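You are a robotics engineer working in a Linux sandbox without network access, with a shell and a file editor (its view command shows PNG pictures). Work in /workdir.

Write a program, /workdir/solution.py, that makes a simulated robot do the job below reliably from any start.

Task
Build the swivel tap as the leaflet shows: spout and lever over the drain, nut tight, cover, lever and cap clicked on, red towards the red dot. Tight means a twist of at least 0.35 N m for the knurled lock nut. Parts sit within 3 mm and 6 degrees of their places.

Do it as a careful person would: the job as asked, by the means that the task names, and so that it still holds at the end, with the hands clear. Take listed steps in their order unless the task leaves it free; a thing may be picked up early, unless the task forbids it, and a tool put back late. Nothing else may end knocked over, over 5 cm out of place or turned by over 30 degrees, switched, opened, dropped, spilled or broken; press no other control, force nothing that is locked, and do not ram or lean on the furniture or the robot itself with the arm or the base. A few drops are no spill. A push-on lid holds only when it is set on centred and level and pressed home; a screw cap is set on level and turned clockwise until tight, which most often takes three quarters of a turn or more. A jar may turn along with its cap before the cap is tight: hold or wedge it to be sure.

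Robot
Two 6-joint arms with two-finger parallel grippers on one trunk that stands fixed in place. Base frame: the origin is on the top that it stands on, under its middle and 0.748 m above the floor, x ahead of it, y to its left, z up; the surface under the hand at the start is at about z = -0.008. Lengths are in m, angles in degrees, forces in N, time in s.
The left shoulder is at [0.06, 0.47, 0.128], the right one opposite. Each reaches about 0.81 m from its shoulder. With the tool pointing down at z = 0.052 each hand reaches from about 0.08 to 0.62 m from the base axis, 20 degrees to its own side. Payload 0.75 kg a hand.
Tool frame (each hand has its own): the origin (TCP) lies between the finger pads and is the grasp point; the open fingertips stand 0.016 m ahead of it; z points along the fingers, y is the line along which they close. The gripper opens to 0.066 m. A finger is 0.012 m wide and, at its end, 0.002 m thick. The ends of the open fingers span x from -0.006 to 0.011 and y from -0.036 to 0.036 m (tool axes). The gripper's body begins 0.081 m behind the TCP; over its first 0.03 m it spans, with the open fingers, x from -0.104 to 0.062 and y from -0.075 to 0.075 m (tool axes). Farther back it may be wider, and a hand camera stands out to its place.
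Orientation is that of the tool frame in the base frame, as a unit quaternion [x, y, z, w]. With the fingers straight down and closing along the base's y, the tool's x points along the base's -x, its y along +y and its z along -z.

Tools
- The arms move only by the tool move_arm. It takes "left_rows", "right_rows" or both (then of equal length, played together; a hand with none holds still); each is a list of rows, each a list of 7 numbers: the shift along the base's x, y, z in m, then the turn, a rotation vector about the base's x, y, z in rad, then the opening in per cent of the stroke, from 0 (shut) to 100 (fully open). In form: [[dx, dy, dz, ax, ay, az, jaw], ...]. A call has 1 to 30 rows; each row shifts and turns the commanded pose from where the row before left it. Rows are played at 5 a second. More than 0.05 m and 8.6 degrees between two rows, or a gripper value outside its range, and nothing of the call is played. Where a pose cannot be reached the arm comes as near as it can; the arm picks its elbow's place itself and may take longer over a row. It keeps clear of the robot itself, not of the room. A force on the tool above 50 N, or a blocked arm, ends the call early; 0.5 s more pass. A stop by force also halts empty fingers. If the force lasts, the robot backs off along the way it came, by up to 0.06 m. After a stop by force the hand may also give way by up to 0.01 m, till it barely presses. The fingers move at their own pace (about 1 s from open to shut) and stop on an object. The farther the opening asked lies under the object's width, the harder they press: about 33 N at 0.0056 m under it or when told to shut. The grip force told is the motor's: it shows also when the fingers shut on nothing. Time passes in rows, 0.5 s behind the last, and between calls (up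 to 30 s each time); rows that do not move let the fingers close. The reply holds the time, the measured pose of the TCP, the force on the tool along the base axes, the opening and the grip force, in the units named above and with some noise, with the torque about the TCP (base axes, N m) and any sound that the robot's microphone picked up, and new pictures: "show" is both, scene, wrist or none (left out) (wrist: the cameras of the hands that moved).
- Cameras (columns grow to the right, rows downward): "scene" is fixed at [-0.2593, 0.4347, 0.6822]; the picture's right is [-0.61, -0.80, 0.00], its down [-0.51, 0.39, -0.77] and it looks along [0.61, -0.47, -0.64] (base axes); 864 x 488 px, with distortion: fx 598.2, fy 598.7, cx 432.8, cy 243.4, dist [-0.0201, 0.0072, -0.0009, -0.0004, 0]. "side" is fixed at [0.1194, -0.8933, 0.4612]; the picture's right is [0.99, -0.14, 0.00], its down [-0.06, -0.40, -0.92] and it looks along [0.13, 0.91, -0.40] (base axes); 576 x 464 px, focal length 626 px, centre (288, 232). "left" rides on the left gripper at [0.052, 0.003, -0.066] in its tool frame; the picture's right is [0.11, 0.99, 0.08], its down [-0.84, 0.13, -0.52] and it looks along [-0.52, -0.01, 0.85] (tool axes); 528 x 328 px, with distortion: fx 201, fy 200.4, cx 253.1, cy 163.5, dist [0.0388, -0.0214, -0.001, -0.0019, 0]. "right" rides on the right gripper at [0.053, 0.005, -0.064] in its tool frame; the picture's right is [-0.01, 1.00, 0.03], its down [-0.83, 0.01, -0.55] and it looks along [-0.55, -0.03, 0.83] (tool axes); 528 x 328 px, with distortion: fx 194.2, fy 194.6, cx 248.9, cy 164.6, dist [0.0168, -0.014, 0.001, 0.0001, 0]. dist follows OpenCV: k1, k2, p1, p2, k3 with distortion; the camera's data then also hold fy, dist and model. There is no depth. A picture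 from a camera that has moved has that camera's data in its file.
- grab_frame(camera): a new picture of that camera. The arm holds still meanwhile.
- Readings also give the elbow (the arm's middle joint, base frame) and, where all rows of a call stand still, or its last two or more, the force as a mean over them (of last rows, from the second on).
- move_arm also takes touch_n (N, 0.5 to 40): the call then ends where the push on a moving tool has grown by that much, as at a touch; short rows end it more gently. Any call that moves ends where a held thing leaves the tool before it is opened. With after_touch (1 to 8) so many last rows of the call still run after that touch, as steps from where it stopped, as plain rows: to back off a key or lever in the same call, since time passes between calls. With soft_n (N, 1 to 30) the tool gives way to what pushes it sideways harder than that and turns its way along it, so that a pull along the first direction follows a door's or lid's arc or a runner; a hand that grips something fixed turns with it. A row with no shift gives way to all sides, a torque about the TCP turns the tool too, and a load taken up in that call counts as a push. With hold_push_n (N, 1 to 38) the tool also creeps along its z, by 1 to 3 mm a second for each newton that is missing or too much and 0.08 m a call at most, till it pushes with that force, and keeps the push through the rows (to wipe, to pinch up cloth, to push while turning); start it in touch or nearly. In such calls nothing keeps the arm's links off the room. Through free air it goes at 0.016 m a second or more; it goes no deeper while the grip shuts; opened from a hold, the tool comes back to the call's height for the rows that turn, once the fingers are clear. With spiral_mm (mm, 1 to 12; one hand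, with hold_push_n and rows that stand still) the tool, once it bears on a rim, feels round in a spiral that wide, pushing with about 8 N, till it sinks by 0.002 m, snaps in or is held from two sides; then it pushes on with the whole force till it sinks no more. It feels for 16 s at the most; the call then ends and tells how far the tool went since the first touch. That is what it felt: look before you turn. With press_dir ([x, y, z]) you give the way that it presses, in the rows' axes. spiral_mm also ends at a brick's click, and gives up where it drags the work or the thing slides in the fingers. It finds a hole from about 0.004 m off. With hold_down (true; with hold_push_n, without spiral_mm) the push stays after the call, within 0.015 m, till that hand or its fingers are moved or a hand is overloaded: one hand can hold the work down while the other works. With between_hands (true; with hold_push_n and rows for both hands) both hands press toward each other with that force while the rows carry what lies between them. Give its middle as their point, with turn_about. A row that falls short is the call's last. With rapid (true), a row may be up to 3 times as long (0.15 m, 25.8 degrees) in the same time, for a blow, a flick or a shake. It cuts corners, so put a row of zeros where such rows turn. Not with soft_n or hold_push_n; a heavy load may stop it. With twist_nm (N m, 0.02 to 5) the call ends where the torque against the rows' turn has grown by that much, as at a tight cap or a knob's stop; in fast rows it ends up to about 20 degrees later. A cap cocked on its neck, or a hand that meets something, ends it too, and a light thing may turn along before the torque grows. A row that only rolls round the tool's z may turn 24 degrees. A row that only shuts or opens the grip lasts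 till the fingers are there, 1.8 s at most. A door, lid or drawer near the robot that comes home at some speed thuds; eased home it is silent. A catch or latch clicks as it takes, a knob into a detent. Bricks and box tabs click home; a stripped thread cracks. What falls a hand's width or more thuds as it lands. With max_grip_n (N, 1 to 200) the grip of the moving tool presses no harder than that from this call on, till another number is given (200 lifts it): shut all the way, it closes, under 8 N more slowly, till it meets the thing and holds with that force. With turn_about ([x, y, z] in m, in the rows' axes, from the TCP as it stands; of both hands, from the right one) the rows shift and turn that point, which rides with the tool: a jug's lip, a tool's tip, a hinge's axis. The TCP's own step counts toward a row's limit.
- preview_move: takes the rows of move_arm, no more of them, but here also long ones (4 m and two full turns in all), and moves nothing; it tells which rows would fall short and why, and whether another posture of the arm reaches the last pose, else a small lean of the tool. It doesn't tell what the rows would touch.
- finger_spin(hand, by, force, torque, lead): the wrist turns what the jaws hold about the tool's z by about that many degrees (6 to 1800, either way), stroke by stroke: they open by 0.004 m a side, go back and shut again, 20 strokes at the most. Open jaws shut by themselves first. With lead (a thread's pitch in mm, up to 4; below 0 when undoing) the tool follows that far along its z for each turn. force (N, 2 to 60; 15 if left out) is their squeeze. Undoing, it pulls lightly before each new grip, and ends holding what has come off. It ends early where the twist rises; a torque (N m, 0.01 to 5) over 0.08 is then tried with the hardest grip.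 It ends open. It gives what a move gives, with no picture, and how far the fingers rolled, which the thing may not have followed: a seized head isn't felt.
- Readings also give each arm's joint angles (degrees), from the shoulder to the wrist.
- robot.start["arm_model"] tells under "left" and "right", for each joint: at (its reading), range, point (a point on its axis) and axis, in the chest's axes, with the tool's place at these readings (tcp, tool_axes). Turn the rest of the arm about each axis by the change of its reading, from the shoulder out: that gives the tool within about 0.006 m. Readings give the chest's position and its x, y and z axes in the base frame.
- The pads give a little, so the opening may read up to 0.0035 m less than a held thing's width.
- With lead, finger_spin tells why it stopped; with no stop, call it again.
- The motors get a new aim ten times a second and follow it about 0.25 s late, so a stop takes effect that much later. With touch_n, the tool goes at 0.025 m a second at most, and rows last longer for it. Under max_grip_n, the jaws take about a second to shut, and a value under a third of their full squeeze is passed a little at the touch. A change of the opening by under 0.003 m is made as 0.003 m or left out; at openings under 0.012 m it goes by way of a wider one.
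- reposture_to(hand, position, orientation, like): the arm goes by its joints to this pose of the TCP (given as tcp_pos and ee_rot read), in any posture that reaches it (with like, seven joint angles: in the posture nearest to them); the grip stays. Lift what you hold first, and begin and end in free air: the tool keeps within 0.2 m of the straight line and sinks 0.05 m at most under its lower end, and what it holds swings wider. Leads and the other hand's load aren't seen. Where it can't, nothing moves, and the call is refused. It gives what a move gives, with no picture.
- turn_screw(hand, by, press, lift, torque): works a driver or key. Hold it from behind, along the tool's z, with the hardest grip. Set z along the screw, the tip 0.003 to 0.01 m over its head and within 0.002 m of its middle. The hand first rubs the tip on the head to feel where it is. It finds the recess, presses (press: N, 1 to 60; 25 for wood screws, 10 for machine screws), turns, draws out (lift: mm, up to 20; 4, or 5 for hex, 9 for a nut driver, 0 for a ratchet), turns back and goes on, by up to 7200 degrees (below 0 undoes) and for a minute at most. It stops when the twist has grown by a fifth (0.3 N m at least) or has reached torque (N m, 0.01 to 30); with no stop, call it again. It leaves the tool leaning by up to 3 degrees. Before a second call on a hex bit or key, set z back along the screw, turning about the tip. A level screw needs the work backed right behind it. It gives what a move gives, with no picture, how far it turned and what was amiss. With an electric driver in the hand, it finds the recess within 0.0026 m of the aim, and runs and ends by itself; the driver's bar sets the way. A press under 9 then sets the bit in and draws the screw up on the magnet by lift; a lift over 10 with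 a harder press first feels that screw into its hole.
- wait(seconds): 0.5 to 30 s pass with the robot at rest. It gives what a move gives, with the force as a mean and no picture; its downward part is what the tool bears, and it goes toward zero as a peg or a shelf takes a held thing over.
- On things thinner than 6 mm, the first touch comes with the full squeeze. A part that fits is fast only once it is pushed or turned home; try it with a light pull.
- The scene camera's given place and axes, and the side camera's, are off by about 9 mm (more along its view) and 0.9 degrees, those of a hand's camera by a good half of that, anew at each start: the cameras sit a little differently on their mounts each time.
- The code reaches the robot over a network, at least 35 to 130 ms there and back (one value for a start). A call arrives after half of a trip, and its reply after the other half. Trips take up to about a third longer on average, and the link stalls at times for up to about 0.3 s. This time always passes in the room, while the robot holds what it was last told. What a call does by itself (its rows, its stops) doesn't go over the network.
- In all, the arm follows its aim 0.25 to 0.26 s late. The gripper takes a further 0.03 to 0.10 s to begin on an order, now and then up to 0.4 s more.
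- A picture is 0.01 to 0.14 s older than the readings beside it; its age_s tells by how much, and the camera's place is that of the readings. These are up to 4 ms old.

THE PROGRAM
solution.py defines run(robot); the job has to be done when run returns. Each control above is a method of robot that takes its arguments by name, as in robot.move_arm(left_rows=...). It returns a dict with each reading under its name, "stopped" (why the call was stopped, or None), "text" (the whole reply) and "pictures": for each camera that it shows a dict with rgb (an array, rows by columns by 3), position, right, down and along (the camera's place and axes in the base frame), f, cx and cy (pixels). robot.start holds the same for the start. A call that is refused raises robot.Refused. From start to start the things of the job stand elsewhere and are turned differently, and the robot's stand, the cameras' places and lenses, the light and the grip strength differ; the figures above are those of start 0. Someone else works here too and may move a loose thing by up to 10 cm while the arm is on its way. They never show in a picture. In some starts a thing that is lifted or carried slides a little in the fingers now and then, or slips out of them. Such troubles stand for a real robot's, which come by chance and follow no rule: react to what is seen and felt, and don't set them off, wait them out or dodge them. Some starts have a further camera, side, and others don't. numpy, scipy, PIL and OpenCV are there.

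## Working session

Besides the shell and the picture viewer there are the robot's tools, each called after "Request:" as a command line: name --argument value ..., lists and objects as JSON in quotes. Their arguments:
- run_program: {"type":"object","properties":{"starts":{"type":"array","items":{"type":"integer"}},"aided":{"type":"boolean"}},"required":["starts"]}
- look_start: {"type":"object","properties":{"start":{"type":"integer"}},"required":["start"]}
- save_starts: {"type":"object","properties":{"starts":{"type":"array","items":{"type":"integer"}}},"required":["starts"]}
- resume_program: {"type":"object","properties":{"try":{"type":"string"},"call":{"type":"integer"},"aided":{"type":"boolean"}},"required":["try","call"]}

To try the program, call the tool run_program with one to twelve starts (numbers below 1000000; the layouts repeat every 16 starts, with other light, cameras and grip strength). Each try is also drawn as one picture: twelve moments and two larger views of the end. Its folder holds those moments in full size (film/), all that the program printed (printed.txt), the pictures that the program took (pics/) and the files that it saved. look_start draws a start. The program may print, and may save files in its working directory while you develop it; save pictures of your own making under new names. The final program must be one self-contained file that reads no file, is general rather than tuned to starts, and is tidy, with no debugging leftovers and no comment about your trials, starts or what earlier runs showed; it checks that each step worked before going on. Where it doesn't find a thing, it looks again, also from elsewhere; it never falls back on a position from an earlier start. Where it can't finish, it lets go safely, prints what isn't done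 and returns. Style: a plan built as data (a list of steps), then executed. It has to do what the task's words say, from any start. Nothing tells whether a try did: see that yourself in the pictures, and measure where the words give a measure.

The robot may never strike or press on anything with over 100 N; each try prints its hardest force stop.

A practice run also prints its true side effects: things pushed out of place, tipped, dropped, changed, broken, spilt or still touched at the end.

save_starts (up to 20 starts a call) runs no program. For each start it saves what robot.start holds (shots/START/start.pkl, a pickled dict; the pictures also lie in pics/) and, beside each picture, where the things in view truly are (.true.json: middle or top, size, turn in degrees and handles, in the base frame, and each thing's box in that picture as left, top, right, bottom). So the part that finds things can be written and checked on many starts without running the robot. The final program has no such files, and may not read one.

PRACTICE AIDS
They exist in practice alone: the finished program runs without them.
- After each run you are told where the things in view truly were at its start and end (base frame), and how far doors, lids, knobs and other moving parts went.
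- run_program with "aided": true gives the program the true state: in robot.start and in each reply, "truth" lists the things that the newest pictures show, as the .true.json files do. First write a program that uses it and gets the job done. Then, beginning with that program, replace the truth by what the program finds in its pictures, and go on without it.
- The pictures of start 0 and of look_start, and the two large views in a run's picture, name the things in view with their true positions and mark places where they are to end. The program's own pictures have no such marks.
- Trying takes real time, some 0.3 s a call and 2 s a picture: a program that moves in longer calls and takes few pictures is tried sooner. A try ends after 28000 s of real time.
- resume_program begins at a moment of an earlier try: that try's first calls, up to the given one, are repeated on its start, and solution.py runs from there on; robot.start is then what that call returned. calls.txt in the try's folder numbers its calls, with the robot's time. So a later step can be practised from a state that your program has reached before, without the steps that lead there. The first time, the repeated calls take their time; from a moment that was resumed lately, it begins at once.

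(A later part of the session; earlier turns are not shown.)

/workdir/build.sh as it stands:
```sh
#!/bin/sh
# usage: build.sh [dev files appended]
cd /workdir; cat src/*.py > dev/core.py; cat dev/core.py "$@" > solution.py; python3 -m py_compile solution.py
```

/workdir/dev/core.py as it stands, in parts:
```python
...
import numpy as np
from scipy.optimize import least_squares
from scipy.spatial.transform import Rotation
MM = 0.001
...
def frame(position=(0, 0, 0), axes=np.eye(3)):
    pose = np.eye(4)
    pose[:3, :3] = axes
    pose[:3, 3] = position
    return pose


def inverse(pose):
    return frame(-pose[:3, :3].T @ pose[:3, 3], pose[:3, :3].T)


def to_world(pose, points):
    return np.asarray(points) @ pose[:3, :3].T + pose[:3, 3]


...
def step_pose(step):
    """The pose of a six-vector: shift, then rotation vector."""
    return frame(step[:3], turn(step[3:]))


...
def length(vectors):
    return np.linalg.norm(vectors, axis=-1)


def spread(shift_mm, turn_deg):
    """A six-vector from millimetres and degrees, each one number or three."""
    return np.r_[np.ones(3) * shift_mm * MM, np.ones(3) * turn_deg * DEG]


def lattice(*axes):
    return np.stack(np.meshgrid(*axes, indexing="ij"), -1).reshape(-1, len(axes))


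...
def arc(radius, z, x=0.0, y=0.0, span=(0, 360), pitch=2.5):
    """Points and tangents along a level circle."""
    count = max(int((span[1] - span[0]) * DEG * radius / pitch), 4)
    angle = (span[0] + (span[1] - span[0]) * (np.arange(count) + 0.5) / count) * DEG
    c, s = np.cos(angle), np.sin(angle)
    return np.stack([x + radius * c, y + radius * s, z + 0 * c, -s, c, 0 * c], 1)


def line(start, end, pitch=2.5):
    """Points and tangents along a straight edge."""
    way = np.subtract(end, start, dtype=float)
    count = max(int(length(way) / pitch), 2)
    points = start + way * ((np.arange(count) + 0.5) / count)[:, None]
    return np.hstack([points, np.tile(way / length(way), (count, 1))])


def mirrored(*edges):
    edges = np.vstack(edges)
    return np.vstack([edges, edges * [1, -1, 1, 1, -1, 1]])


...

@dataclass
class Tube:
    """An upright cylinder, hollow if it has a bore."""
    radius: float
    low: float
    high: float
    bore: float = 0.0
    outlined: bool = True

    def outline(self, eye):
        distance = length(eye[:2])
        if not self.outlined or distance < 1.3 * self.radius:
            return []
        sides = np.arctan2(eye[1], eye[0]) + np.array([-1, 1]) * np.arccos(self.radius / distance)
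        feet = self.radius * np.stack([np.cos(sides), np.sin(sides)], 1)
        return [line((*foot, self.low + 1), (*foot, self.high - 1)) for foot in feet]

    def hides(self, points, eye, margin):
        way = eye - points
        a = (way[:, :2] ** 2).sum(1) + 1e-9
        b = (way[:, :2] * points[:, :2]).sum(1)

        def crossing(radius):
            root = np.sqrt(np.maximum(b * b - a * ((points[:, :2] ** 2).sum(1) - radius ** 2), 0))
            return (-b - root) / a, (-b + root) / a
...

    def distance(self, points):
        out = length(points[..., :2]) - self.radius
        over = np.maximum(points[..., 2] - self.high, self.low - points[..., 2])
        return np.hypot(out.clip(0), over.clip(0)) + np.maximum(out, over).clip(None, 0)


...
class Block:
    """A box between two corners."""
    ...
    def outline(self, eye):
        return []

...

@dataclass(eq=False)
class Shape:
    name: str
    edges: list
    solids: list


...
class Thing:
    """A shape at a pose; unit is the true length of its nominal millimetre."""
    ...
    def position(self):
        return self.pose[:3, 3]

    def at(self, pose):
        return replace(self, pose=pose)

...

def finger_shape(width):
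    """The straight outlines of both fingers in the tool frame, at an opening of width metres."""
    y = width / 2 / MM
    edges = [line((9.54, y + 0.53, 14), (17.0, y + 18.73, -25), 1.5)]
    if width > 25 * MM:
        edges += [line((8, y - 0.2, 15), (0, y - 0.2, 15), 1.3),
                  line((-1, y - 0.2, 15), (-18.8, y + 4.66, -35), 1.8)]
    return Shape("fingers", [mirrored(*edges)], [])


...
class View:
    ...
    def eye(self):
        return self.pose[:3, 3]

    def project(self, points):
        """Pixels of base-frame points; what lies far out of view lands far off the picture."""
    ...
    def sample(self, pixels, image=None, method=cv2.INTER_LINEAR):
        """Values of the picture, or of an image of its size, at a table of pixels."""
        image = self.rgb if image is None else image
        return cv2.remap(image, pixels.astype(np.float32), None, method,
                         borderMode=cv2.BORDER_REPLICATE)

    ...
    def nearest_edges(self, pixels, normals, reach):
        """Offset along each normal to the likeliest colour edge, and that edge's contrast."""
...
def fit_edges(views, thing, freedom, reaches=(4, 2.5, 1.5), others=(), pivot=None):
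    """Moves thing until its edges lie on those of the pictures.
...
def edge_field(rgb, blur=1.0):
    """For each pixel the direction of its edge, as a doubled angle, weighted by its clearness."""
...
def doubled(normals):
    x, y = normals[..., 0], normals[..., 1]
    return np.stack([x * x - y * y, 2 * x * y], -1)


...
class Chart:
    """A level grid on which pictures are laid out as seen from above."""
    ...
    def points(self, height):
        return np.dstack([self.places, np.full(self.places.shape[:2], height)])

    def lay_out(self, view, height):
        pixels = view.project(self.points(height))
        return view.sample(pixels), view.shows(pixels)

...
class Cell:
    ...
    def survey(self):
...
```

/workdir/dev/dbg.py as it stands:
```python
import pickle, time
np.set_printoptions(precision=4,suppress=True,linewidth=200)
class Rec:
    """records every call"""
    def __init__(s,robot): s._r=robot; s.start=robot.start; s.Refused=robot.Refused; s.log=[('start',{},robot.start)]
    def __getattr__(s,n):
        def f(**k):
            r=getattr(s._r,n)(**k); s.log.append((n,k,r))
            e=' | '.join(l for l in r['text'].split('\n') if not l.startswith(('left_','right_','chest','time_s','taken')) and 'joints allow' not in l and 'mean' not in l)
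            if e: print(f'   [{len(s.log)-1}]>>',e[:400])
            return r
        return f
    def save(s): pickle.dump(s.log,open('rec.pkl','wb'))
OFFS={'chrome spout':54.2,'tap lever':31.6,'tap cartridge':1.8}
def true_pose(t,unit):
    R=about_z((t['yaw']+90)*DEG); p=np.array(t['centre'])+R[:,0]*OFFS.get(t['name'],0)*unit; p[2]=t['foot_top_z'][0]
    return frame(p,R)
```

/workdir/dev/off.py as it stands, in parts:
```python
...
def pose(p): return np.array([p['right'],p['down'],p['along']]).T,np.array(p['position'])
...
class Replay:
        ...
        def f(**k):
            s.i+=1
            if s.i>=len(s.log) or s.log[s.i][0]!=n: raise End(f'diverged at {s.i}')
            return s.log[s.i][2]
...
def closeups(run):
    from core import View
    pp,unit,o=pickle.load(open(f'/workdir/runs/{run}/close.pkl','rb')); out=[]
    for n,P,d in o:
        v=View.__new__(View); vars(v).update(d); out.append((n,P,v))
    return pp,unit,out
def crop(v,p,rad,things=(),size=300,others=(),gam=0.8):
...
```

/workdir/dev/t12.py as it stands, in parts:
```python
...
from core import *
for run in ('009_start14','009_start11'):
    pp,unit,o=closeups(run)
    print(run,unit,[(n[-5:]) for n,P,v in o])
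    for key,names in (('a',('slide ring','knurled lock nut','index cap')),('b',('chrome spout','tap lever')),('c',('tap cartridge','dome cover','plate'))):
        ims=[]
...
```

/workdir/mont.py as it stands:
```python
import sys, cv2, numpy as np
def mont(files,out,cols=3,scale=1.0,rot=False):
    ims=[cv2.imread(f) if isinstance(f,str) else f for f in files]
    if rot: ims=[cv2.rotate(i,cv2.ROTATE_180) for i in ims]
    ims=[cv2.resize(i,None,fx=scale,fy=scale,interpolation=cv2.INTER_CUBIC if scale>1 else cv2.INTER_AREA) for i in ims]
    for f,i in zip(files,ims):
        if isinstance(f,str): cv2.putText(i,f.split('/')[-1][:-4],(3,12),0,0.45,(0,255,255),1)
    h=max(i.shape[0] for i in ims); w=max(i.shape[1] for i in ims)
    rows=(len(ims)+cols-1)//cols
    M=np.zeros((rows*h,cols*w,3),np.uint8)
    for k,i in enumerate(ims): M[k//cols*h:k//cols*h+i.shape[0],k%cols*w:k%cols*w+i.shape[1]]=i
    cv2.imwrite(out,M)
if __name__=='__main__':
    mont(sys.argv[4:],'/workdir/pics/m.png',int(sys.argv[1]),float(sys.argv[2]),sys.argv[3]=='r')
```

View /workdir/start0/pics/000_scene.png

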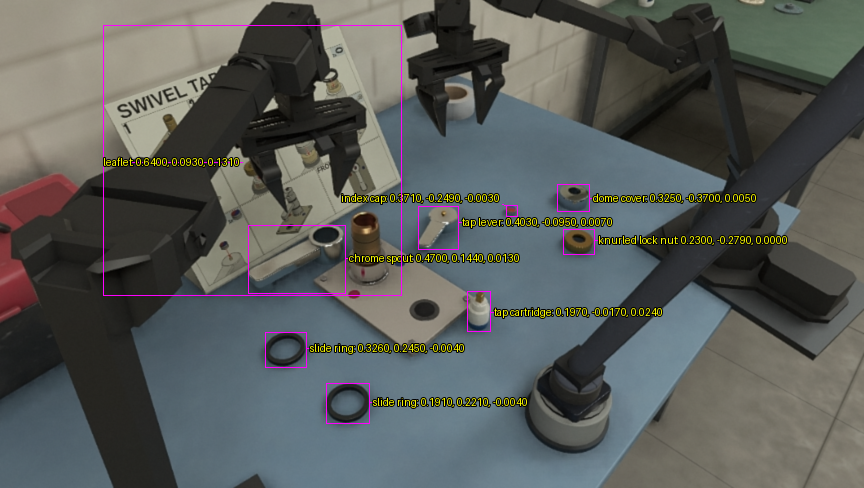

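View /workdir/pics/cl_11a.png

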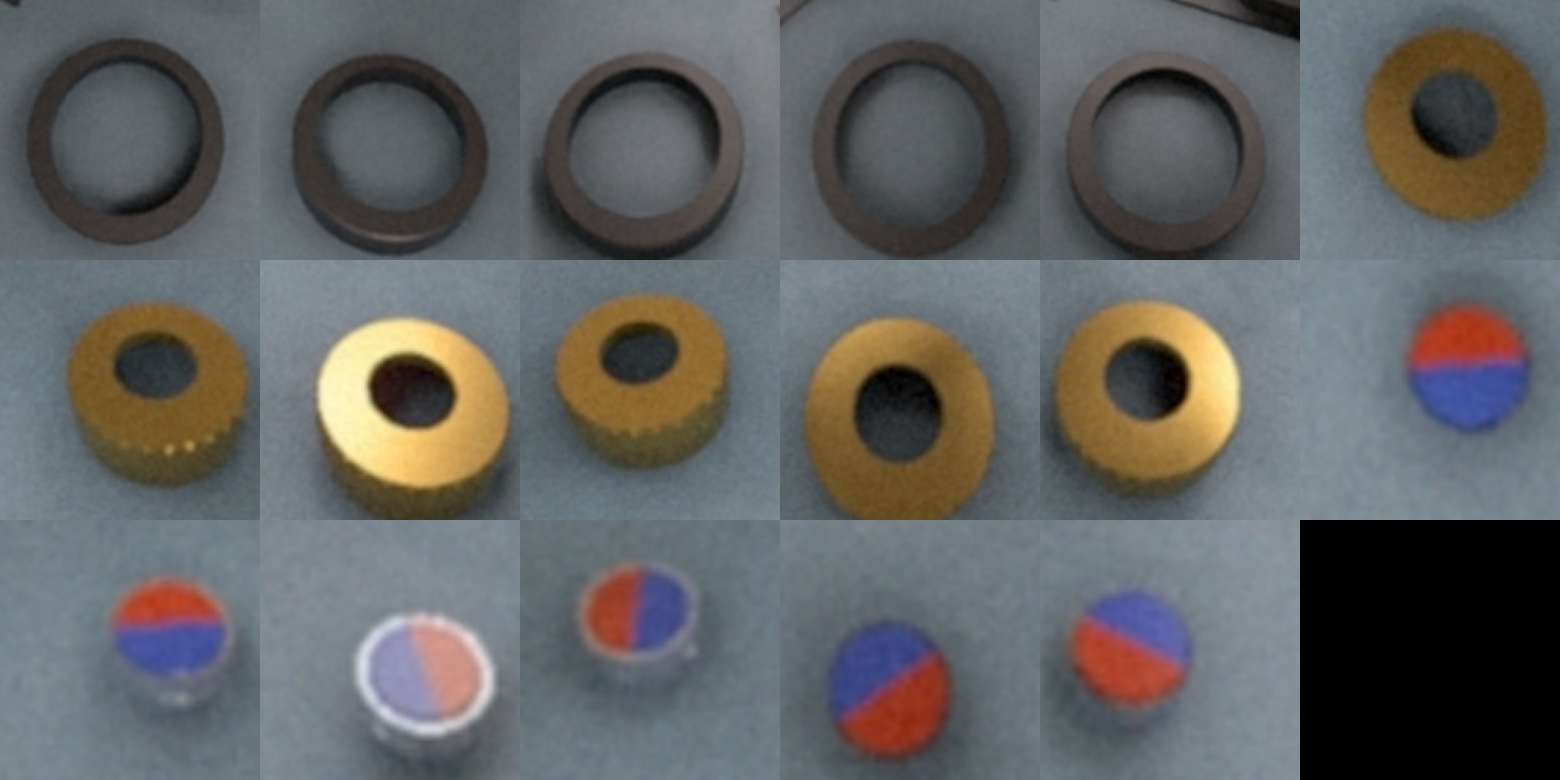

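View /workdir/pics/cl_14b.png

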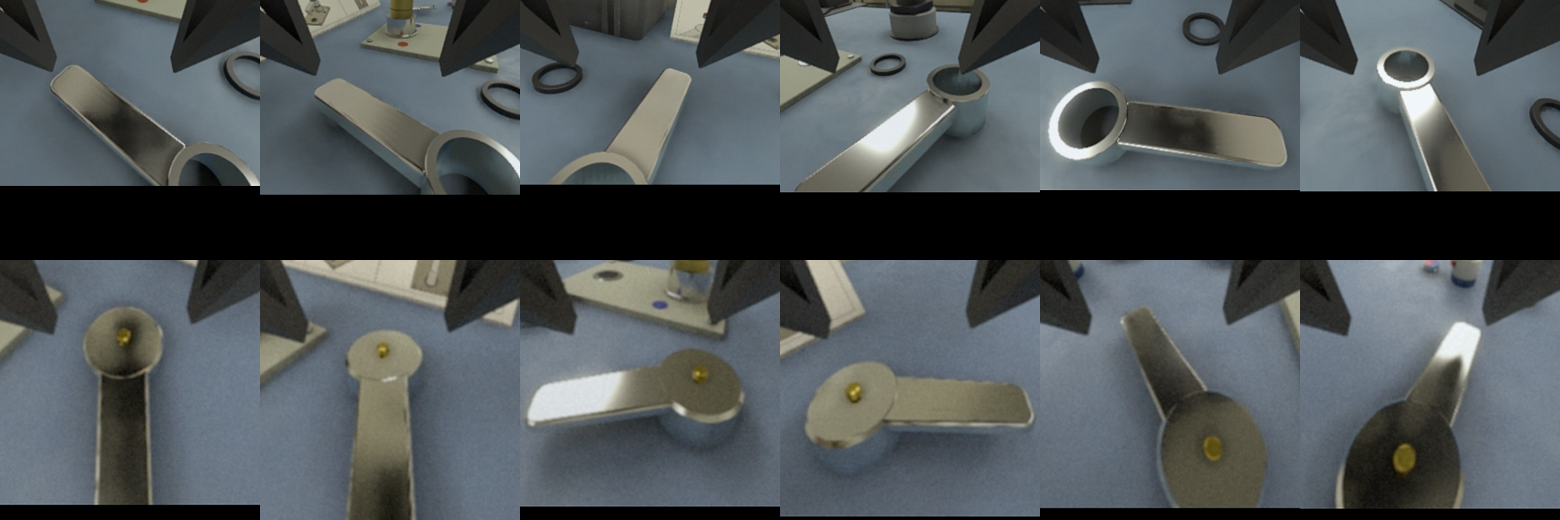

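View /workdir/pics/cl_14c.png

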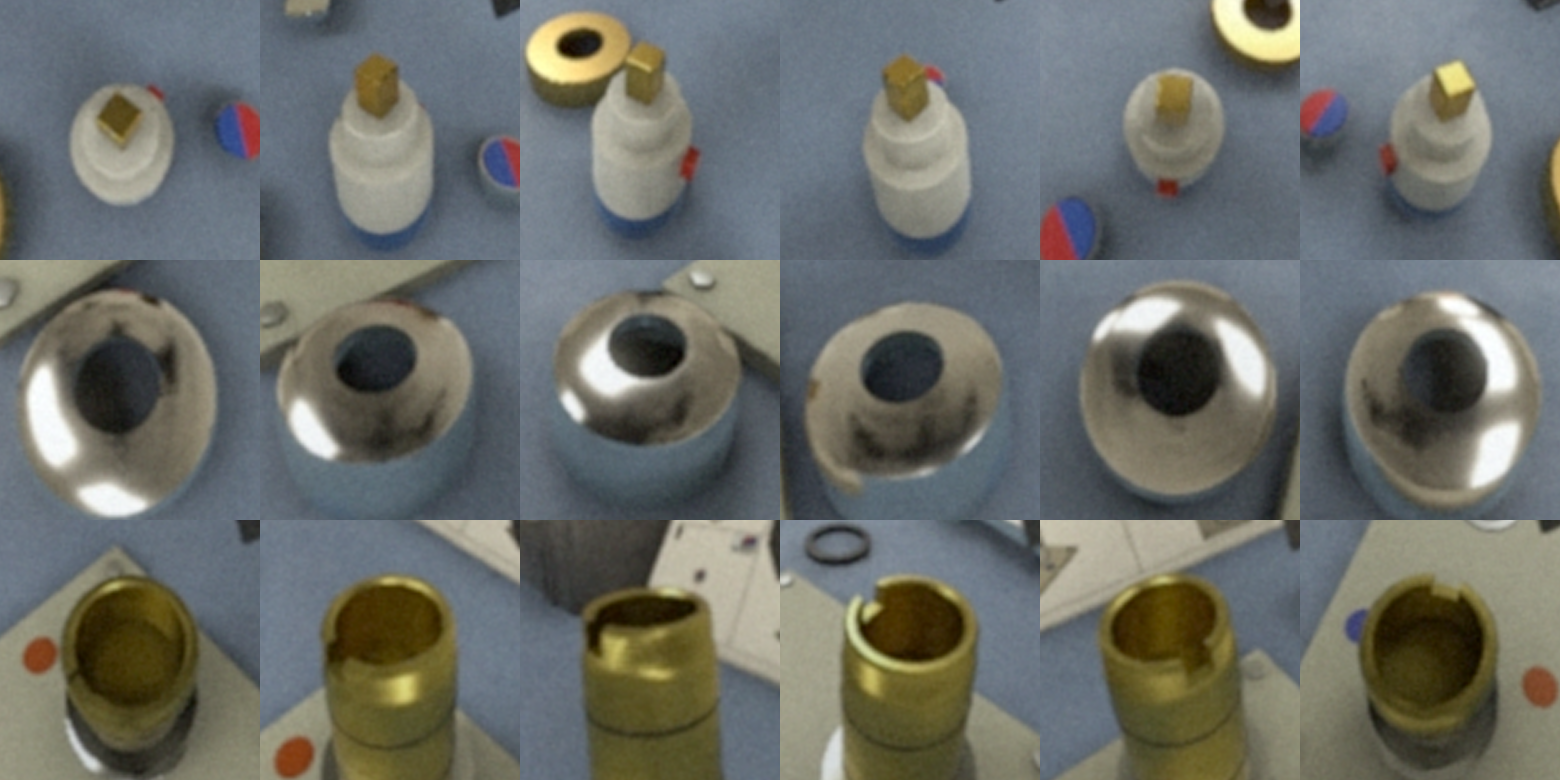

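```bash
cd /workdir && cat > dev/t13.py <<'EOF'
from off import *
from core import *
def square(h,z): return np.vstack([line((-h,-h,z),(h,-h,z),1.5),line((-h,h,z),(h,h,z),1.5),line((-h,-h,z),(-h,h,z),1.5),line((h,-h,z),(h,h,z),1.5)])
def ring(ro,ri,h): return Shape('r',[arc(ro,h),arc(ri,h),arc(ro,0),arc(ri,0)],[Tube(ro,0,h,ri)])
def nut(ro,ri,h,rb): return Shape('r',[arc(ro,h),arc(ri,h,pitch=1.5),arc(rb,0)],[Tube(min(ro,rb),0,h,ri)])
def cap(r,h): return Shape('r',[arc(r,h,pitch=1.5),line((-r+1,0,h),(r-1,0,h),1)],[Tube(9.5,0,h,outlined=False)])
def cover(ro,hs,ri,h): return Shape('r',[arc(ro,hs),arc(ri,h,pitch=1.5)],[Tube(ro,0,hs,outlined=False),Tube(19,hs,h-3,ri,False)])
def spout(ro,ri,h,w,ha,L): return Shape('r',[arc(ro,h),arc(ri,h),mirrored(line((-30,w,ha),(-L+8,w,ha))),line((-L,-8,ha),(-L,8,ha))],[Tube(ro,0,h,ri,False),Block((-L,-w,22),(-22,w,ha))])
def lever(ro,h,w,ha,L,rp,hp,ha2): return Shape('r',[arc(ro,h,span=(-140,140)),arc(rp,hp,pitch=1),mirrored(line((-25,w,ha),(-L+6,w,ha2))),line((-L,-7,ha2),(-L,7,ha2))],[Tube(ro,0,h,0,False),Block((-L,-w,15),(-22,w,min(ha,ha2)))])
def cart(r,hb,h,rn,hn,s,hs,lw,lx,lz): return Shape('r',[arc(r,0),arc(r,hb),arc(r,h),arc(rn,hn),square(s,hs),mirrored(line((-r-.5,lw,lz),(-lx,lw,lz),1)),line((-lx,-lw,lz),(-lx,lw,lz),1)],[Tube(r,0,h),Tube(rn,h,hn),Block((-s,-s,hn),(s,s,hs)),Block((-lx,-lw,lz-7),(-r,lw,lz))])
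M={'slide ring':(ring,[27,21,8]),'knurled lock nut':(nut,[23,11,15,23]),'index cap':(cap,[8.5,9.5]),'dome cover':(cover,[27,17,11,24.7]),'chrome spout':(spout,[27,21,40,15,37,135]),'tap lever':(lever,[25,22,13,22,88,3,28,22]),'tap cartridge':(cart,[15,7,37,10,47,4.5,60,2.5,18.6,30])}
D={r:closeups(r) for r in ('009_start14','009_start11')}
TRUE={'009_start14':1.021,'009_start11':0.999}
for name in sys.argv[1:]:
    name=[n for n in M if name in n][0]; f,par=M[name]; par=np.array(par,float)+0.013
    obs=[]
    for r,(pp,unit,o) in D.items():
        if (r,name)==('009_start11','dome cover'): continue
        L=[(P,v) for n,P,v in o if n==name]
        if len(L)<2: continue
        th=Thing(f(*par),L[0][0],unit)
        # coarse shared offset
        best=None
        F=[edge_field(v.rgb,1.5) for P,v in L]
        G=lattice(*[np.arange(-12,12.1,1)*MM]*2,np.arange(-6,6.1,2)*MM); S=0
        for (P,v),fl in zip(L,F):
            pts,px,nr=v.outline(th); S=S+(v.sample(v.project(pts+G[:,None]),fl)*doubled(nr)).sum(2).mean(1)
        th=th.at(frame(G[S.argmax()])@th.pose); print(r,'off',G[S.argmax()]*1000)
        th=fit_edges([v for P,v in L],th,spread(3,(.01,.01,3))).thing
        for P,v in L: obs.append([v,th.pose,unit,np.zeros(6)])
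    n=len(par); free=spread(0.8,(.3,.3,.5))
    for it,reach in enumerate([4,4,3,3,2.5,2,2,1.5,1.5,1.5]):
        A=[];b=[]
        for k,(v,P,unit,st) in enumerate(obs):
            th=Thing(f(*par),P@step_pose(st),unit); pts,px,nr=v.outline(th); off,con=v.nearest_edges(px,nr,reach)
            J=np.zeros((len(px),n+6*len(obs)))
            for i in range(n):
                q=par.copy(); q[i]+=1e-6; p2=v.outline(Thing(f(*q),th.pose,unit))[1]
                if len(p2)==len(px): J[:,i]=((p2-px)*nr).sum(1)/1e-6
            for i in range(6):
                d=np.zeros(6); d[i]=1e-6; J[:,n+6*k+i]=((v.project(to_world(th.pose@step_pose(d)@inverse(th.pose),pts))-px)*nr).sum(1)/1e-6
            w=(con>4)/np.sqrt((0.3*reach)**2+off**2); A.append(J*w[:,None]); b.append(off*w)
            Pr=np.zeros((6,J.shape[1])); Pr[:,n+6*k:n+6*k+6]=np.diag(1/free); A.append(Pr); b.append(-st/free)
            obs[k].append(((con>4)&(abs(off)<.7)).mean()); sh=obs[k].pop()
            if it==9: print(round(sh,2),end=' ')
        A.append(np.eye(n,J.shape[1])); b.append(np.zeros(n))
        A=np.vstack(A); x=np.linalg.lstsq(A,np.concatenate(b),rcond=None)[0]; par+=x[:n]
        for k in range(len(obs)): obs[k][3]=obs[k][3]+x[n+6*k:n+6*k+6]
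    print('\n',name,dict(zip(f.__code__.co_varnames,par.round(2).tolist())),'+-',np.sqrt(np.diag(np.linalg.inv(A.T@A))[:n]).round(2))
    rad={'slide ring':.036,'knurled lock nut':.034,'index cap':.016,'chrome spout':.09,'tap lever':.066,'tap cartridge':.036,'dome cover':.038}[name]
    c={'chrome spout':[-54,0,25],'tap lever':[-31,0,20],'tap cartridge':[0,0,33]}.get(name,[0,0,8])
    mont([crop(v,to_world(P,np.array(c)*unit),rad,[Thing(f(*par),P@step_pose(st),unit)],size=300) for v,P,unit,st in obs],f'/workdir/pics/fit_{name.split()[-1]}.png',6)
EOF
cd dev && python3 t13.py ring nut cap cover spout lever cart; cat ../shots/11/pics/*scene.true.json | head -60
```

```text
009_start11 off [1. 0. 0.]
0.93 0.91 0.87 0.85 0.81 
 slide ring {'ro': 27.02, 'ri': 21.03, 'h': 6.93} +- [0.07 0.06 0.09]
009_start14 off [-3.  2. -2.]
009_start11 off [7. 0. 0.]
0.89 0.89 0.91 0.88 0.96 0.84 0.94 0.85 0.91 0.94 0.99 0.93 
 knurled lock nut {'ro': 22.56, 'ri': 10.73, 'h': 15.37, 'rb': 22.6} +- [0.05 0.03 0.12 0.07]
009_start14 off [-3.  1. -2.]
009_start11 off [6. 1. 0.]
0.92 0.98 0.69 0.51 1.0 0.82 0.94 0.96 0.69 0.9 0.92 0.92 
 index cap {'r': 8.49, 'h': 9.86} +- [0.04 0.41]
009_start14 off [-3.  1. -2.]
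0.63 0.57 0.59 0.66 0.57 0.59 
 dome cover {'ro': 26.35, 'hs': 18.88, 'ri': 11.06, 'h': 24.6} +- [0.12 0.48 0.06 0.46]
009_start14 off [-5.  1. -4.]
009_start11 off [ 3.  1. -2.]
0.63 0.89 0.95 0.87 0.77 0.9 0.69 0.84 0.66 0.84 0.72 0.77 
 chrome spout {'ro': 26.83, 'ri': 20.94, 'h': 40.69, 'w': 14.19, 'ha': 36.33, 'L': 133.29} +- [0.07 0.05 0.32 0.04 0.34 0.33]
009_start14 off [-3.  3. -4.]
009_start11 off [6. 2. 0.]
0.74 0.75 0.87 0.76 0.81 0.67 0.59 0.83 0.74 0.8 0.71 0.67 
 tap lever {'ro': 24.73, 'h': 22.4, 'w': 11.69, 'ha': 24.42, 'L': 86.97, 'rp': 3.93, 'hp': 28.16, 'ha2': 21.8} +- [0.07 0.32 0.04 0.33 0.29 0.03 0.31 0.4 ]
009_start14 off [-3.  1. -4.]
0.8 0.66 0.71 0.71 0.75 0.69 
 tap cartridge {'r': 15.33, 'hb': 3.34, 'h': 32.88, 'rn': 10.69, 'hn': 45.31, 's': 4.24, 'hs': 58.72, 'lw': 2.98, 'lx': 18.84, 'lz': 27.11} +- [0.05 0.26 0.2  0.05 0.23 0.04 0.22 0.08 0.09 0.26]
{"time_s": 0.0, "things": [{"name": "slide ring", "centre": [0.106, 0.237, 0.002], "size": [0.054, 0.054, 0.008], "yaw": 85.0, "tilt": 0, "foot_top_z": [-0.002, 0.006], "box": [297, 404, 338, 441]}, {"name": "chrome spout", "centre": [0.268, 0.306, 0.018], "size": [0.054, 0.162, 0.04], "yaw": -50.0, "tilt": 0, "foot_top_z": [-0.002, 0.038], "box": [159, 335, 272, 387]}, {"name": "slide ring", "centre": [0.222, 0.413, 0.002], "size": [0.054, 0.054, 0.008], "yaw": 78.0, "tilt": 0, "foot_top_z": [-0.002, 0.006], "box": [137, 414, 181, 453]}, {"name": "tap cartridge", "centre": [0.058, 0.135, 0.028], "size": [0.03, 0.034, 0.06], "yaw": 100.0, "tilt": 0, "foot_top_z": [-0.002, 0.058], "box": [389, 380, 412, 418]}, {"name": "knurled lock nut", "centre": [0.162, -0.266, 0.006], "size": [0.047, 0.046, 0.015], "yaw": -105.0, "tilt": 0, "foot_top_z": [-0.002, 0.013], "box": [544, 234, 554, 250]}, {"name":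 "dome cover", "centre": [0.255, -0.064, 0.011], "size": [0.055, 0.055, 0.025], "yaw": -164.0, "tilt": 0, "foot_top_z": [-0.002, 0.023], "box": [415, 249, 447, 281]}, {"name": "tap lever", "centre": [0.345, -0.216, 0.012], "size": [0.05, 0.113, 0.028], "yaw": 174.0, "tilt": 0, "foot_top_z": [-0.002, 0.026], "box": [440, 184, 496, 213]}, {"name": "index cap", "centre": [0.164, -0.159, 0.003], "size": [0.019, 0.019, 0.01], "yaw": -108.0, "tilt": 0, "foot_top_z": [-0.002, 0.008], "box": [504, 267, 516, 279]}, {"name": "leaflet", "centre": [0.578, 0.094, 0.14], "size": [0.447, 0.205, 0.283], "yaw": -76.0, "tilt": 0, "foot_top_z": [-0.002, 0.281], "box": [70, 13, 381, 304]}, {"name": "plumbing toolbox lid", "centre": [0.516, 0.58, 0.17], "handles": [[0.409, 0.555, 0.133]], "moves": "turns", "axis": [-0.23, 0.97, 0.0], "pivot": [0.623, 0.606, 0.127], "now": -0.0, "shut_open": [0.0, 105.0], "box": [-4, 172, 38, 204]}, {"name": "plumbing toolbox", "centre": [0.517, 0.58, 0.062], "size": [0.413, 0.215, 0.127], "yaw": -77.0, "tilt": 0, "foot_top_z": [-0.002, 0.125], "box": [-4, 255, 130, 401]}]}
```

```bash
cd /workdir && python3 - <<'EOF'
import cv2,numpy as np
ims=[cv2.imread(f'pics/fit_{n}.png') for n in ('cover','cartridge','lever','spout')]
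cv2.imwrite('pics/m.png',np.vstack([ims[0],ims[1],ims[2][300:],ims[3][300:]]))
EOF
```

```text
(no output)
```

View /workdir/pics/m.png

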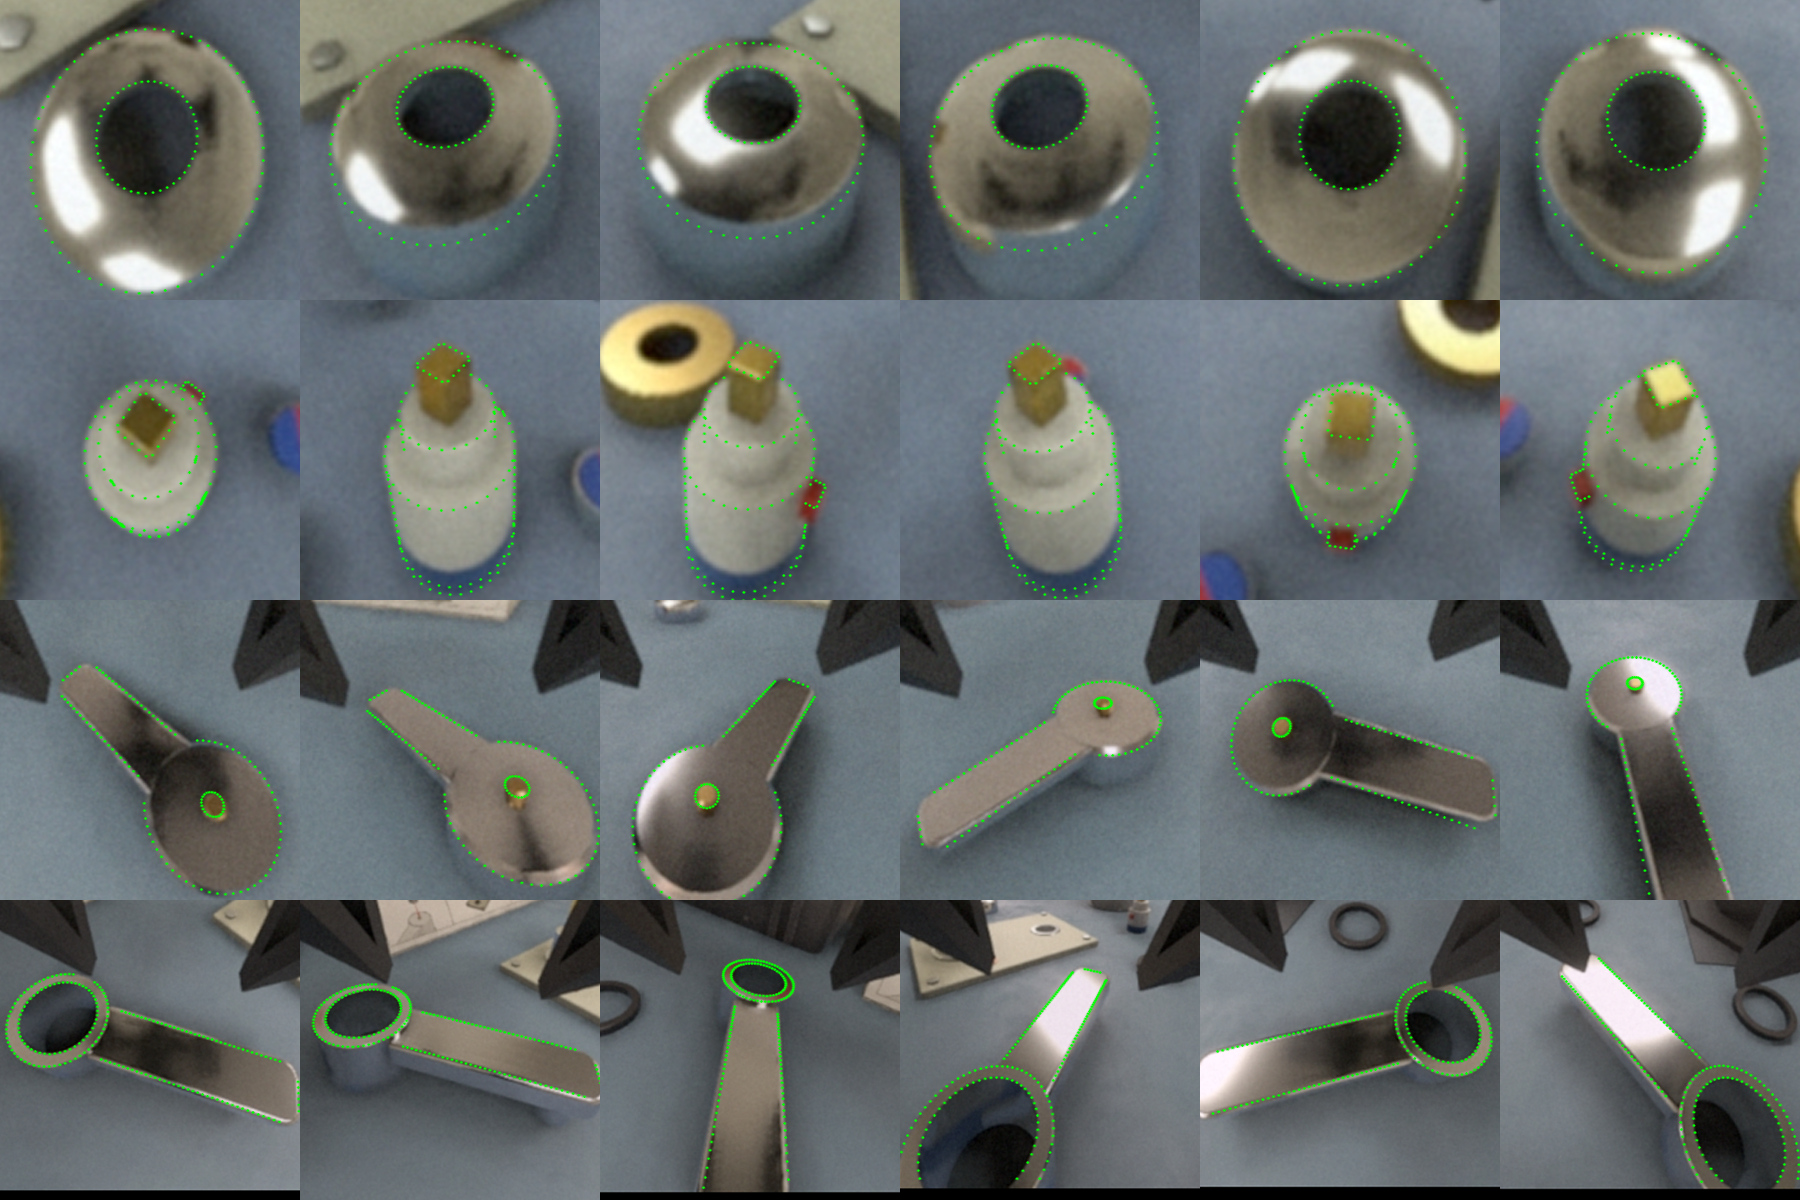

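```bash
cd /workdir/dev && sed -i 's/\[15,7,37,10,47,4.5,60,2.5,18.6,30\]/[15.2,9,34,10.5,46,4.2,60,3,18.6,28]/; s/\[arc(r,0),arc(r,hb)/[arc(r-1,0),arc(r,hb)/; s/\[Tube(r,0,h),Tube(rn/[Tube(r,3,h),Tube(rn/' t13.py && python3 t13.py cart && python3 - <<'EOF'
import json,numpy as np,glob
for s in range(16):
    T={}
    parts=[]
    for f in glob.glob(f'/workdir/shots/{s}/pics/*.true.json'):
        for t in json.load(open(f))['things']: T[(t['name'],tuple(t['centre']))]=t
    out=[]
    for (n,c),t in T.items():
        if n in('slide ring','chrome spout','tap cartridge','knurled lock nut','dome cover','tap lever','index cap') or 'size' not in t: continue
        a=np.radians(t['yaw']); R=np.array([[np.cos(a),-np.sin(a)],[np.sin(a),np.cos(a)]]); best=(9,'')
        for (m,d),u in T.items():
            if m in('slide ring','chrome spout','tap cartridge','knurled lock nut','dome cover','tap lever','index cap'):
                b=np.radians(u['yaw']+90); p=np.array(d[:2])+np.array([np.cos(b),np.sin(b)])*{'chrome spout':.0542,'tap lever':.0316}.get(m,0)
                l=(np.abs((p-c[:2])@R)-np.array(t['size'][:2])/2).clip(0); best=min(best,(round(float(np.linalg.norm(l)),3),m[-5:]))
        out.append((n[-7:],best))
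    print(s,out)
EOF
python3 - <<'EOF'
import cv2
im=cv2.imread('/workdir/pics/fit_cartridge.png'); cv2.imwrite('/workdir/pics/m.png',im[:,300:1200])
EOF
```

```text
009_start14 off [-3.  1. -2.]
0.8 0.85 0.82 0.91 0.75 0.8 
 tap cartridge {'r': 15.09, 'hb': 12.51, 'h': 34.33, 'rn': 10.75, 'hn': 45.79, 's': 4.0, 'hs': 59.86, 'lw': 2.92, 'lx': 18.49, 'lz': 28.62} +- [0.05 0.18 0.2  0.05 0.21 0.04 0.22 0.1  0.09 0.27]
0 [('leaflet', (0.062, 'spout'))]
1 [('ct tape', (0.261, 'spout')), ('toolbox', (0.129, 'lever'))]
2 [('leaflet', (0.094, 'ridge'))]
3 [('leaflet', (0.184, 'cover'))]
4 [('leaflet', (0.081, 'ridge'))]
5 [('leaflet', (0.061, 'x cap'))]
6 []
7 [('leaflet', (0.084, 'lever'))]
8 [('leaflet', (0.1, 'k nut')), ('toolbox', (0.115, 'spout'))]
9 [('ct tape', (0.343, 'x cap'))]
10 [('leaflet', (0.086, 'spout'))]
11 [('leaflet', (0.127, 'spout')), ('toolbox', (0.148, 'spout'))]
12 [('leaflet', (0.148, 'spout'))]
13 [('leaflet', (0.068, 'k nut')), ('toolbox', (0.105, 'spout'))]
14 [('leaflet', (0.107, 'lever'))]
15 [('leaflet', (0.067, 'spout'))]
```

View /workdir/pics/m.png

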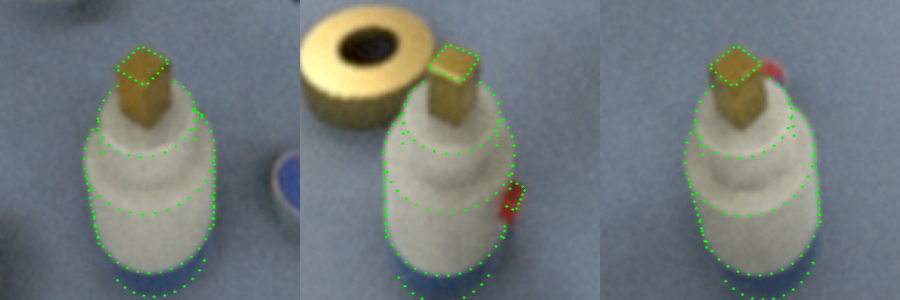

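```bash
cd /workdir && python3 - <<'EOF'
import re
p='src/20_shapes.py'; s=open(p).read()
s=s.replace('''@dataclass(eq=False)
class Shape:
    name: str
    edges: list
    solids: list
''','''@dataclass
class Grip:
    """How a part is held: across this width, the fingertips this far above its underside."""
    width: float
    tips: float
    force: float


@dataclass(eq=False)
class Shape:
    """A part stands on its origin; its arm, handle or lug points along -x. Keyed: not round."""
    name: str
    edges: list
    solids: list
    grip: Grip = None
    keyed: bool = False

    @property
    def height(self):
        return max(solid.skin()[:, 2].max() for solid in self.solids)

    def skin(self):
        return np.vstack([solid.skin() for solid in self.solids])
''')
s=s.replace('''    def distance(self, points):
        out = length(points[..., :2]) - self.radius''','''    def skin(self):
        return np.vstack([arc(self.radius, z, pitch=12)[:, :3] for z in (self.low, self.high)])

    def distance(self, points):
        out = length(points[..., :2]) - self.radius''')
s=s.replace('''    def distance(self, points):
        out = np.maximum(points - self.high''','''    def skin(self):
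        return lattice(*[np.linspace(a, b, int((b - a) / 16) + 2)
                         for a, b in zip(self.low, self.high)])

    def distance(self, points):
        out = np.maximum(points - self.high''')
s=s.replace('''

def finger_shape(width):''','''RING = Shape(
    "slide ring", [arc(27, 7.7), arc(21, 7.7), arc(27, 0.5), arc(21, 0.5)], [Tube(27, 0, 7.7, 21)],
    Grip(54, 1.5, 12))
SPOUT = Shape(
    "spout",
    [arc(26.8, 40), arc(21, 40), mirrored(line((-30, 14.2, 35.8), (-125, 14.2, 35.8), 4)),
     line((-133.3, -8, 35.8), (-133.3, 8, 35.8))],
    [Tube(27, 0, 40, 21, False), Block((-133.5, -14.4, 16), (-23, 14.4, 35.8)),
     Block((-130, -11, 0), (-108, 11, 16))],
    Grip(54, 14, 200), keyed=True)
CARTRIDGE = Shape(
    "cartridge",
    [arc(14.1, 0), arc(15.1, 12.4), arc(15.1, 34.2), arc(10.7, 45.8),
     line((-4, -4, 60), (-4, 4, 60), 1), line((4, -4, 60), (4, 4, 60), 1),
     line((-18.5, -3, 28.5), (-18.5, 3, 28.5), 1),
     mirrored(line((-4, 4, 60), (4, 4, 60), 1), line((-15.5, 3, 28.5), (-18.5, 3, 28.5), 1),
              line((-4, 4, 47), (-4, 4, 59), 1.5), line((4, 4, 47), (4, 4, 59), 1.5),
              line((-18.5, 3, 22), (-18.5, 3, 28), 1.5))],
    [Tube(15.1, 3, 34.2), Tube(10.7, 34.2, 45.8), Block((-4, -4, 45.8), (4, 4, 60)),
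     Block((-18.5, -3, 21), (-15, 3, 28.5)), Tube(14.1, 0, 3, outlined=False)],
    Grip(21, 37, 200), keyed=True)
NUT = Shape(
    "lock nut", [arc(22.6, 15), arc(10.75, 15, pitch=1.5), arc(22.6, 0)], [Tube(22.6, 0, 15, 10.75)],
    Grip(46, 3.5, 200))
COVER = Shape(
    "cover", [arc(26.35, 18.9, pitch=3.5), arc(11.05, 24.6, pitch=1.2)],
    [Tube(26.5, 0, 18.9, 24, False), Tube(19, 18.9, 22, 11.05, False), Tube(13, 22, 24.6, 11.05, False)],
    Grip(54.7, 4, 200))
LEVER = Shape(
    "lever",
    [arc(24.75, 22.3, span=(-140, 140)), arc(3.9, 28, pitch=1),
     mirrored(line((-25, 11.7, 23), (-81, 11.7, 22.3), 3)), line((-87, -7, 22), (-87, 7, 22))],
    [Tube(25, 0, 22.3, outlined=False), Block((-87.2, -11.9, 15), (-22, 11.9, 22)),
     Tube(3.9, 22.3, 28, outlined=False)],
    Grip(50, 4, 200), keyed=True)
CAP = Shape(
    "cap", [arc(8.5, 9.5, pitch=1.5), line((-7.5, 0, 9.5), (7.5, 0, 9.5), 0.8)],
    [Tube(9.5, 0, 9.5, outlined=False)], Grip(19, 2.2, 15), keyed=True)


def hand_skin(width):
    """Points on the fingers, the camera, the gripper's body and the wrist, in the tool frame."""
    finger = np.vstack([lattice(np.linspace(0.356 * z - 7, 12.4 - 0.19 * z, 3),
                                [0, min(9.5 - 0.467 * z, 35)], [z])
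                        for z in (16, 8, 0, -10, -25, -40, -60)]) + [0, width / 2 / MM, 0]
    blocks = [Block((35, -22, -80), (75, 22, -58)), Block((-104, -75, -96), (62, 75, -81))]
    wrist = [arc(45, z, pitch=30)[:, :3] for z in (-130, -170, -210, -240)]
    return np.vstack([finger, finger * [1, -1, 1], *[b.skin() for b in blocks], *wrist]) * MM


def finger_shape(width):''')
open(p,'w').write(s)
EOF
./build.sh; cat > dev/t14.py <<'EOF'
from off import *
import core
from core import *
import time
for run in ('008_start0','009_start11','009_start14'):
    t=time.time(); r=Replay(run); c=Cell(r)
    try: c.survey()
    except End as e: print(e)
    print(time.time()-t)
    for a in c.arms: a.robot=None
    c.robot=None
    pickle.dump((c,r.start['truth']),open(f'/tmp/{run}.pkl','wb'))
    print(r.start['text'][-600:] if run[-1]=='0' else '', [k for k in r.log[1][2]])
EOF
cd dev; python3 t14.py
```

```text
3.772545576095581
0.7, 0.3]
left_wrist_torque: [0.03, 0.03, -0.01]
left_width: 0.066
left_finger_force: 0.0
left_joint angles: [50.1, 7.2, 0.0, 75.8, 0.1, 98.3, 49.8]
left_elbow: [0.1219, 0.3961, 0.418]
right_tcp_pos: [0.342, -0.0822, 0.2532]
right_ee_rot: [-0.005, 1.0, -0.01, -0.007]
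right_wrist_force: [-0.8, 0.5, -0.8]
right_wrist_torque: [-0.04, 0.01, -0.02]
right_width: 0.066
right_finger_force: 0.1
right_joint angles: [53.9, 29.3, 0.0, 42.7, 0.0, 109.4, 53.3]
right_elbow: [0.1769, -0.3089, 0.3601]
chest position: [-0.0, -0.0002, 0.1278]
chest axes: [[1.0, 0.0001, 0.0], [-0.0001, 1.0, 0.0], [0.0, 0.0, 1.0]] ['stopped', 'text', 'time_s', 'left_tcp_pos', 'left_ee_rot', 'left_wrist_force', 'left_wrist_torque', 'left_width', 'left_finger_force', 'left_joint angles', 'left_elbow', 'right_tcp_pos', 'right_ee_rot', 'right_wrist_force', 'right_wrist_torque', 'right_width', 'right_finger_force', 'right_joint angles', 'right_elbow', "left joints allow a turn about the tool's z of", 'chest position', 'chest axes', 'truth', 'pictures']
3.8379855155944824
 ['stopped', 'text', 'time_s', 'left_tcp_pos', 'left_ee_rot', 'left_wrist_force', 'left_wrist_torque', 'left_width', 'left_finger_force', 'left_joint angles', 'left_elbow', 'right_tcp_pos', 'right_ee_rot', 'right_wrist_force', 'right_wrist_torque', 'right_width', 'right_finger_force', 'right_joint angles', 'right_elbow', "left joints allow a turn about the tool's z of", 'chest position', 'chest axes', 'truth', 'pictures']
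3.576599597930908
 ['stopped', 'text', 'time_s', 'left_tcp_pos', 'left_ee_rot', 'left_wrist_force', 'left_wrist_torque', 'left_width', 'left_finger_force', 'left_joint angles', 'left_elbow', 'right_tcp_pos', 'right_ee_rot', 'right_wrist_force', 'right_wrist_torque', 'right_width', 'right_finger_force', 'right_joint angles', 'right_elbow', "left joints allow a turn about the tool's z of", 'chest position', 'chest axes', 'truth', 'pictures']
```

```bash
cd /workdir && cat > src/55_table.py <<'EOF'
# ---------------------------------------------------------------- free space

def table_pixels(view):
    """The pixels that have the hue of the table top."""
    red, _, blue = np.log(cv2.GaussianBlur(view.rgb, (0, 0), 1.5) + 5).transpose(2, 0, 1)
    blueness = blue - red
    usual = np.percentile(blueness[view.mask > 0], 90)
    return cv2.erode(view.mask * (blueness > usual - 0.2), np.ones((5, 5), np.uint8))


class Clutter:
    """Whatever stands about unnamed: the space through which no view saw the table."""

    def __init__(self, views, level, known):
        self.pitch = 10 * MM
        self.low = np.array([-0.1, -0.75, level])
        chart = Chart(self.low[:2], (0.8, 0.75), self.pitch)
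        free = np.zeros((*chart.places.shape[:2], 24), bool)
        for view in views:
            table = table_pixels(view)
            for layer in range(free.shape[2]):
                pixels = view.project(chart.points(level + layer * self.pitch))
                free[..., layer] |= view.sample(pixels, table, cv2.INTER_NEAREST) > 0
        self.bare = chart.points(level)[distance_transform_edt(free[..., 0]) * self.pitch > 0.045]
        for thing, height in itertools.product(known, (5 * MM, 25 * MM)):
            free[..., 0] |= thing.distance(chart.points(level + height)) < 35 * MM
        free[..., 0] |= chart.places[..., 0] < 0.15
        free[..., -1] = True
        solid = binary_opening(~np.logical_or.accumulate(free, 2), np.ones((4, 4, 1)))
        self.room = distance_transform_edt(~solid).transpose(1, 0, 2) * self.pitch

    def distance(self, points):
        cells = np.moveaxis((points - self.low) / self.pitch, -1, 0)
        return map_coordinates(self.room, cells, order=1, mode="nearest")


EOF
sed -i 's/^from scipy.optimize/from scipy.ndimage import binary_opening, distance_transform_edt, map_coordinates\nfrom scipy.optimize/' src/10_geometry.py
cat >> dev/dbg.py <<'EOF'
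SHAPES={'slide ring':RING,'chrome spout':SPOUT,'tap cartridge':CARTRIDGE,'knurled lock nut':NUT,'dome cover':COVER,'tap lever':LEVER,'index cap':CAP}
def true_things(truth,unit): return [Thing(SHAPES[t['name']],true_pose(t,unit),unit) for t in truth if t['name'] in SHAPES]
EOF
cat > build.sh <<'EOF'
#!/bin/sh
# usage: build.sh [dev files appended]
cd /workdir; cat src/*.py dev/dbg.py > dev/core.py; cat src/*.py "$@" > solution.py; python3 -m py_compile solution.py
EOF
./build.sh; cat > dev/t15.py <<'EOF'
from off import *
from core import *
ims=[]
for run in ('008_start0','009_start11','009_start14'):
    c,truth=pickle.load(open(f'/tmp/{run}.pkl','rb')); pl=c.calibration.plate; lev=pl.position[2]-10*pl.unit
    print(lev,truth[0]['foot_top_z'])
    t=time.time(); k=Clutter(c.views+c.fixed,lev,[pl]+true_things(truth,pl.unit)); print(time.time()-t,len(k.bare))
    h=(k.room==0).sum(2); im=cv2.applyColorMap((h*11).astype(np.uint8),cv2.COLORMAP_VIRIDIS)
    for b in k.bare: i=np.round((b-k.low)/k.pitch).astype(int); im[i[0],i[1]]=(128,128,128)
    ims.append(cv2.resize(im[::-1,::-1],None,fx=4,fy=4,interpolation=0))
    ch=Chart((-.1,-.75),(.8,.75),.0025); A=0;W=1e-9
    for v in c.views:
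        r,s=ch.lay_out(v,lev); w=s/length(ch.points(lev)-v.eye)**12; A=A+r*w[...,None]; W=W+w
    ims.append(np.ascontiguousarray((A/W[...,None]).astype(np.uint8).transpose(1,0,2)[::-1,::-1,::-1]))
mont(ims,'/workdir/pics/m.png',2)
EOF
cd dev; python3 t15.py
```

```text
-0.00866329732010886 [-0.008, 0.0]
0.4600944519042969 5223
-0.0031778422405378624 [-0.002, 0.006]
0.4348437786102295 4881
-0.006118440013440038 [-0.003, 0.005]
0.42888617515563965 4814
```

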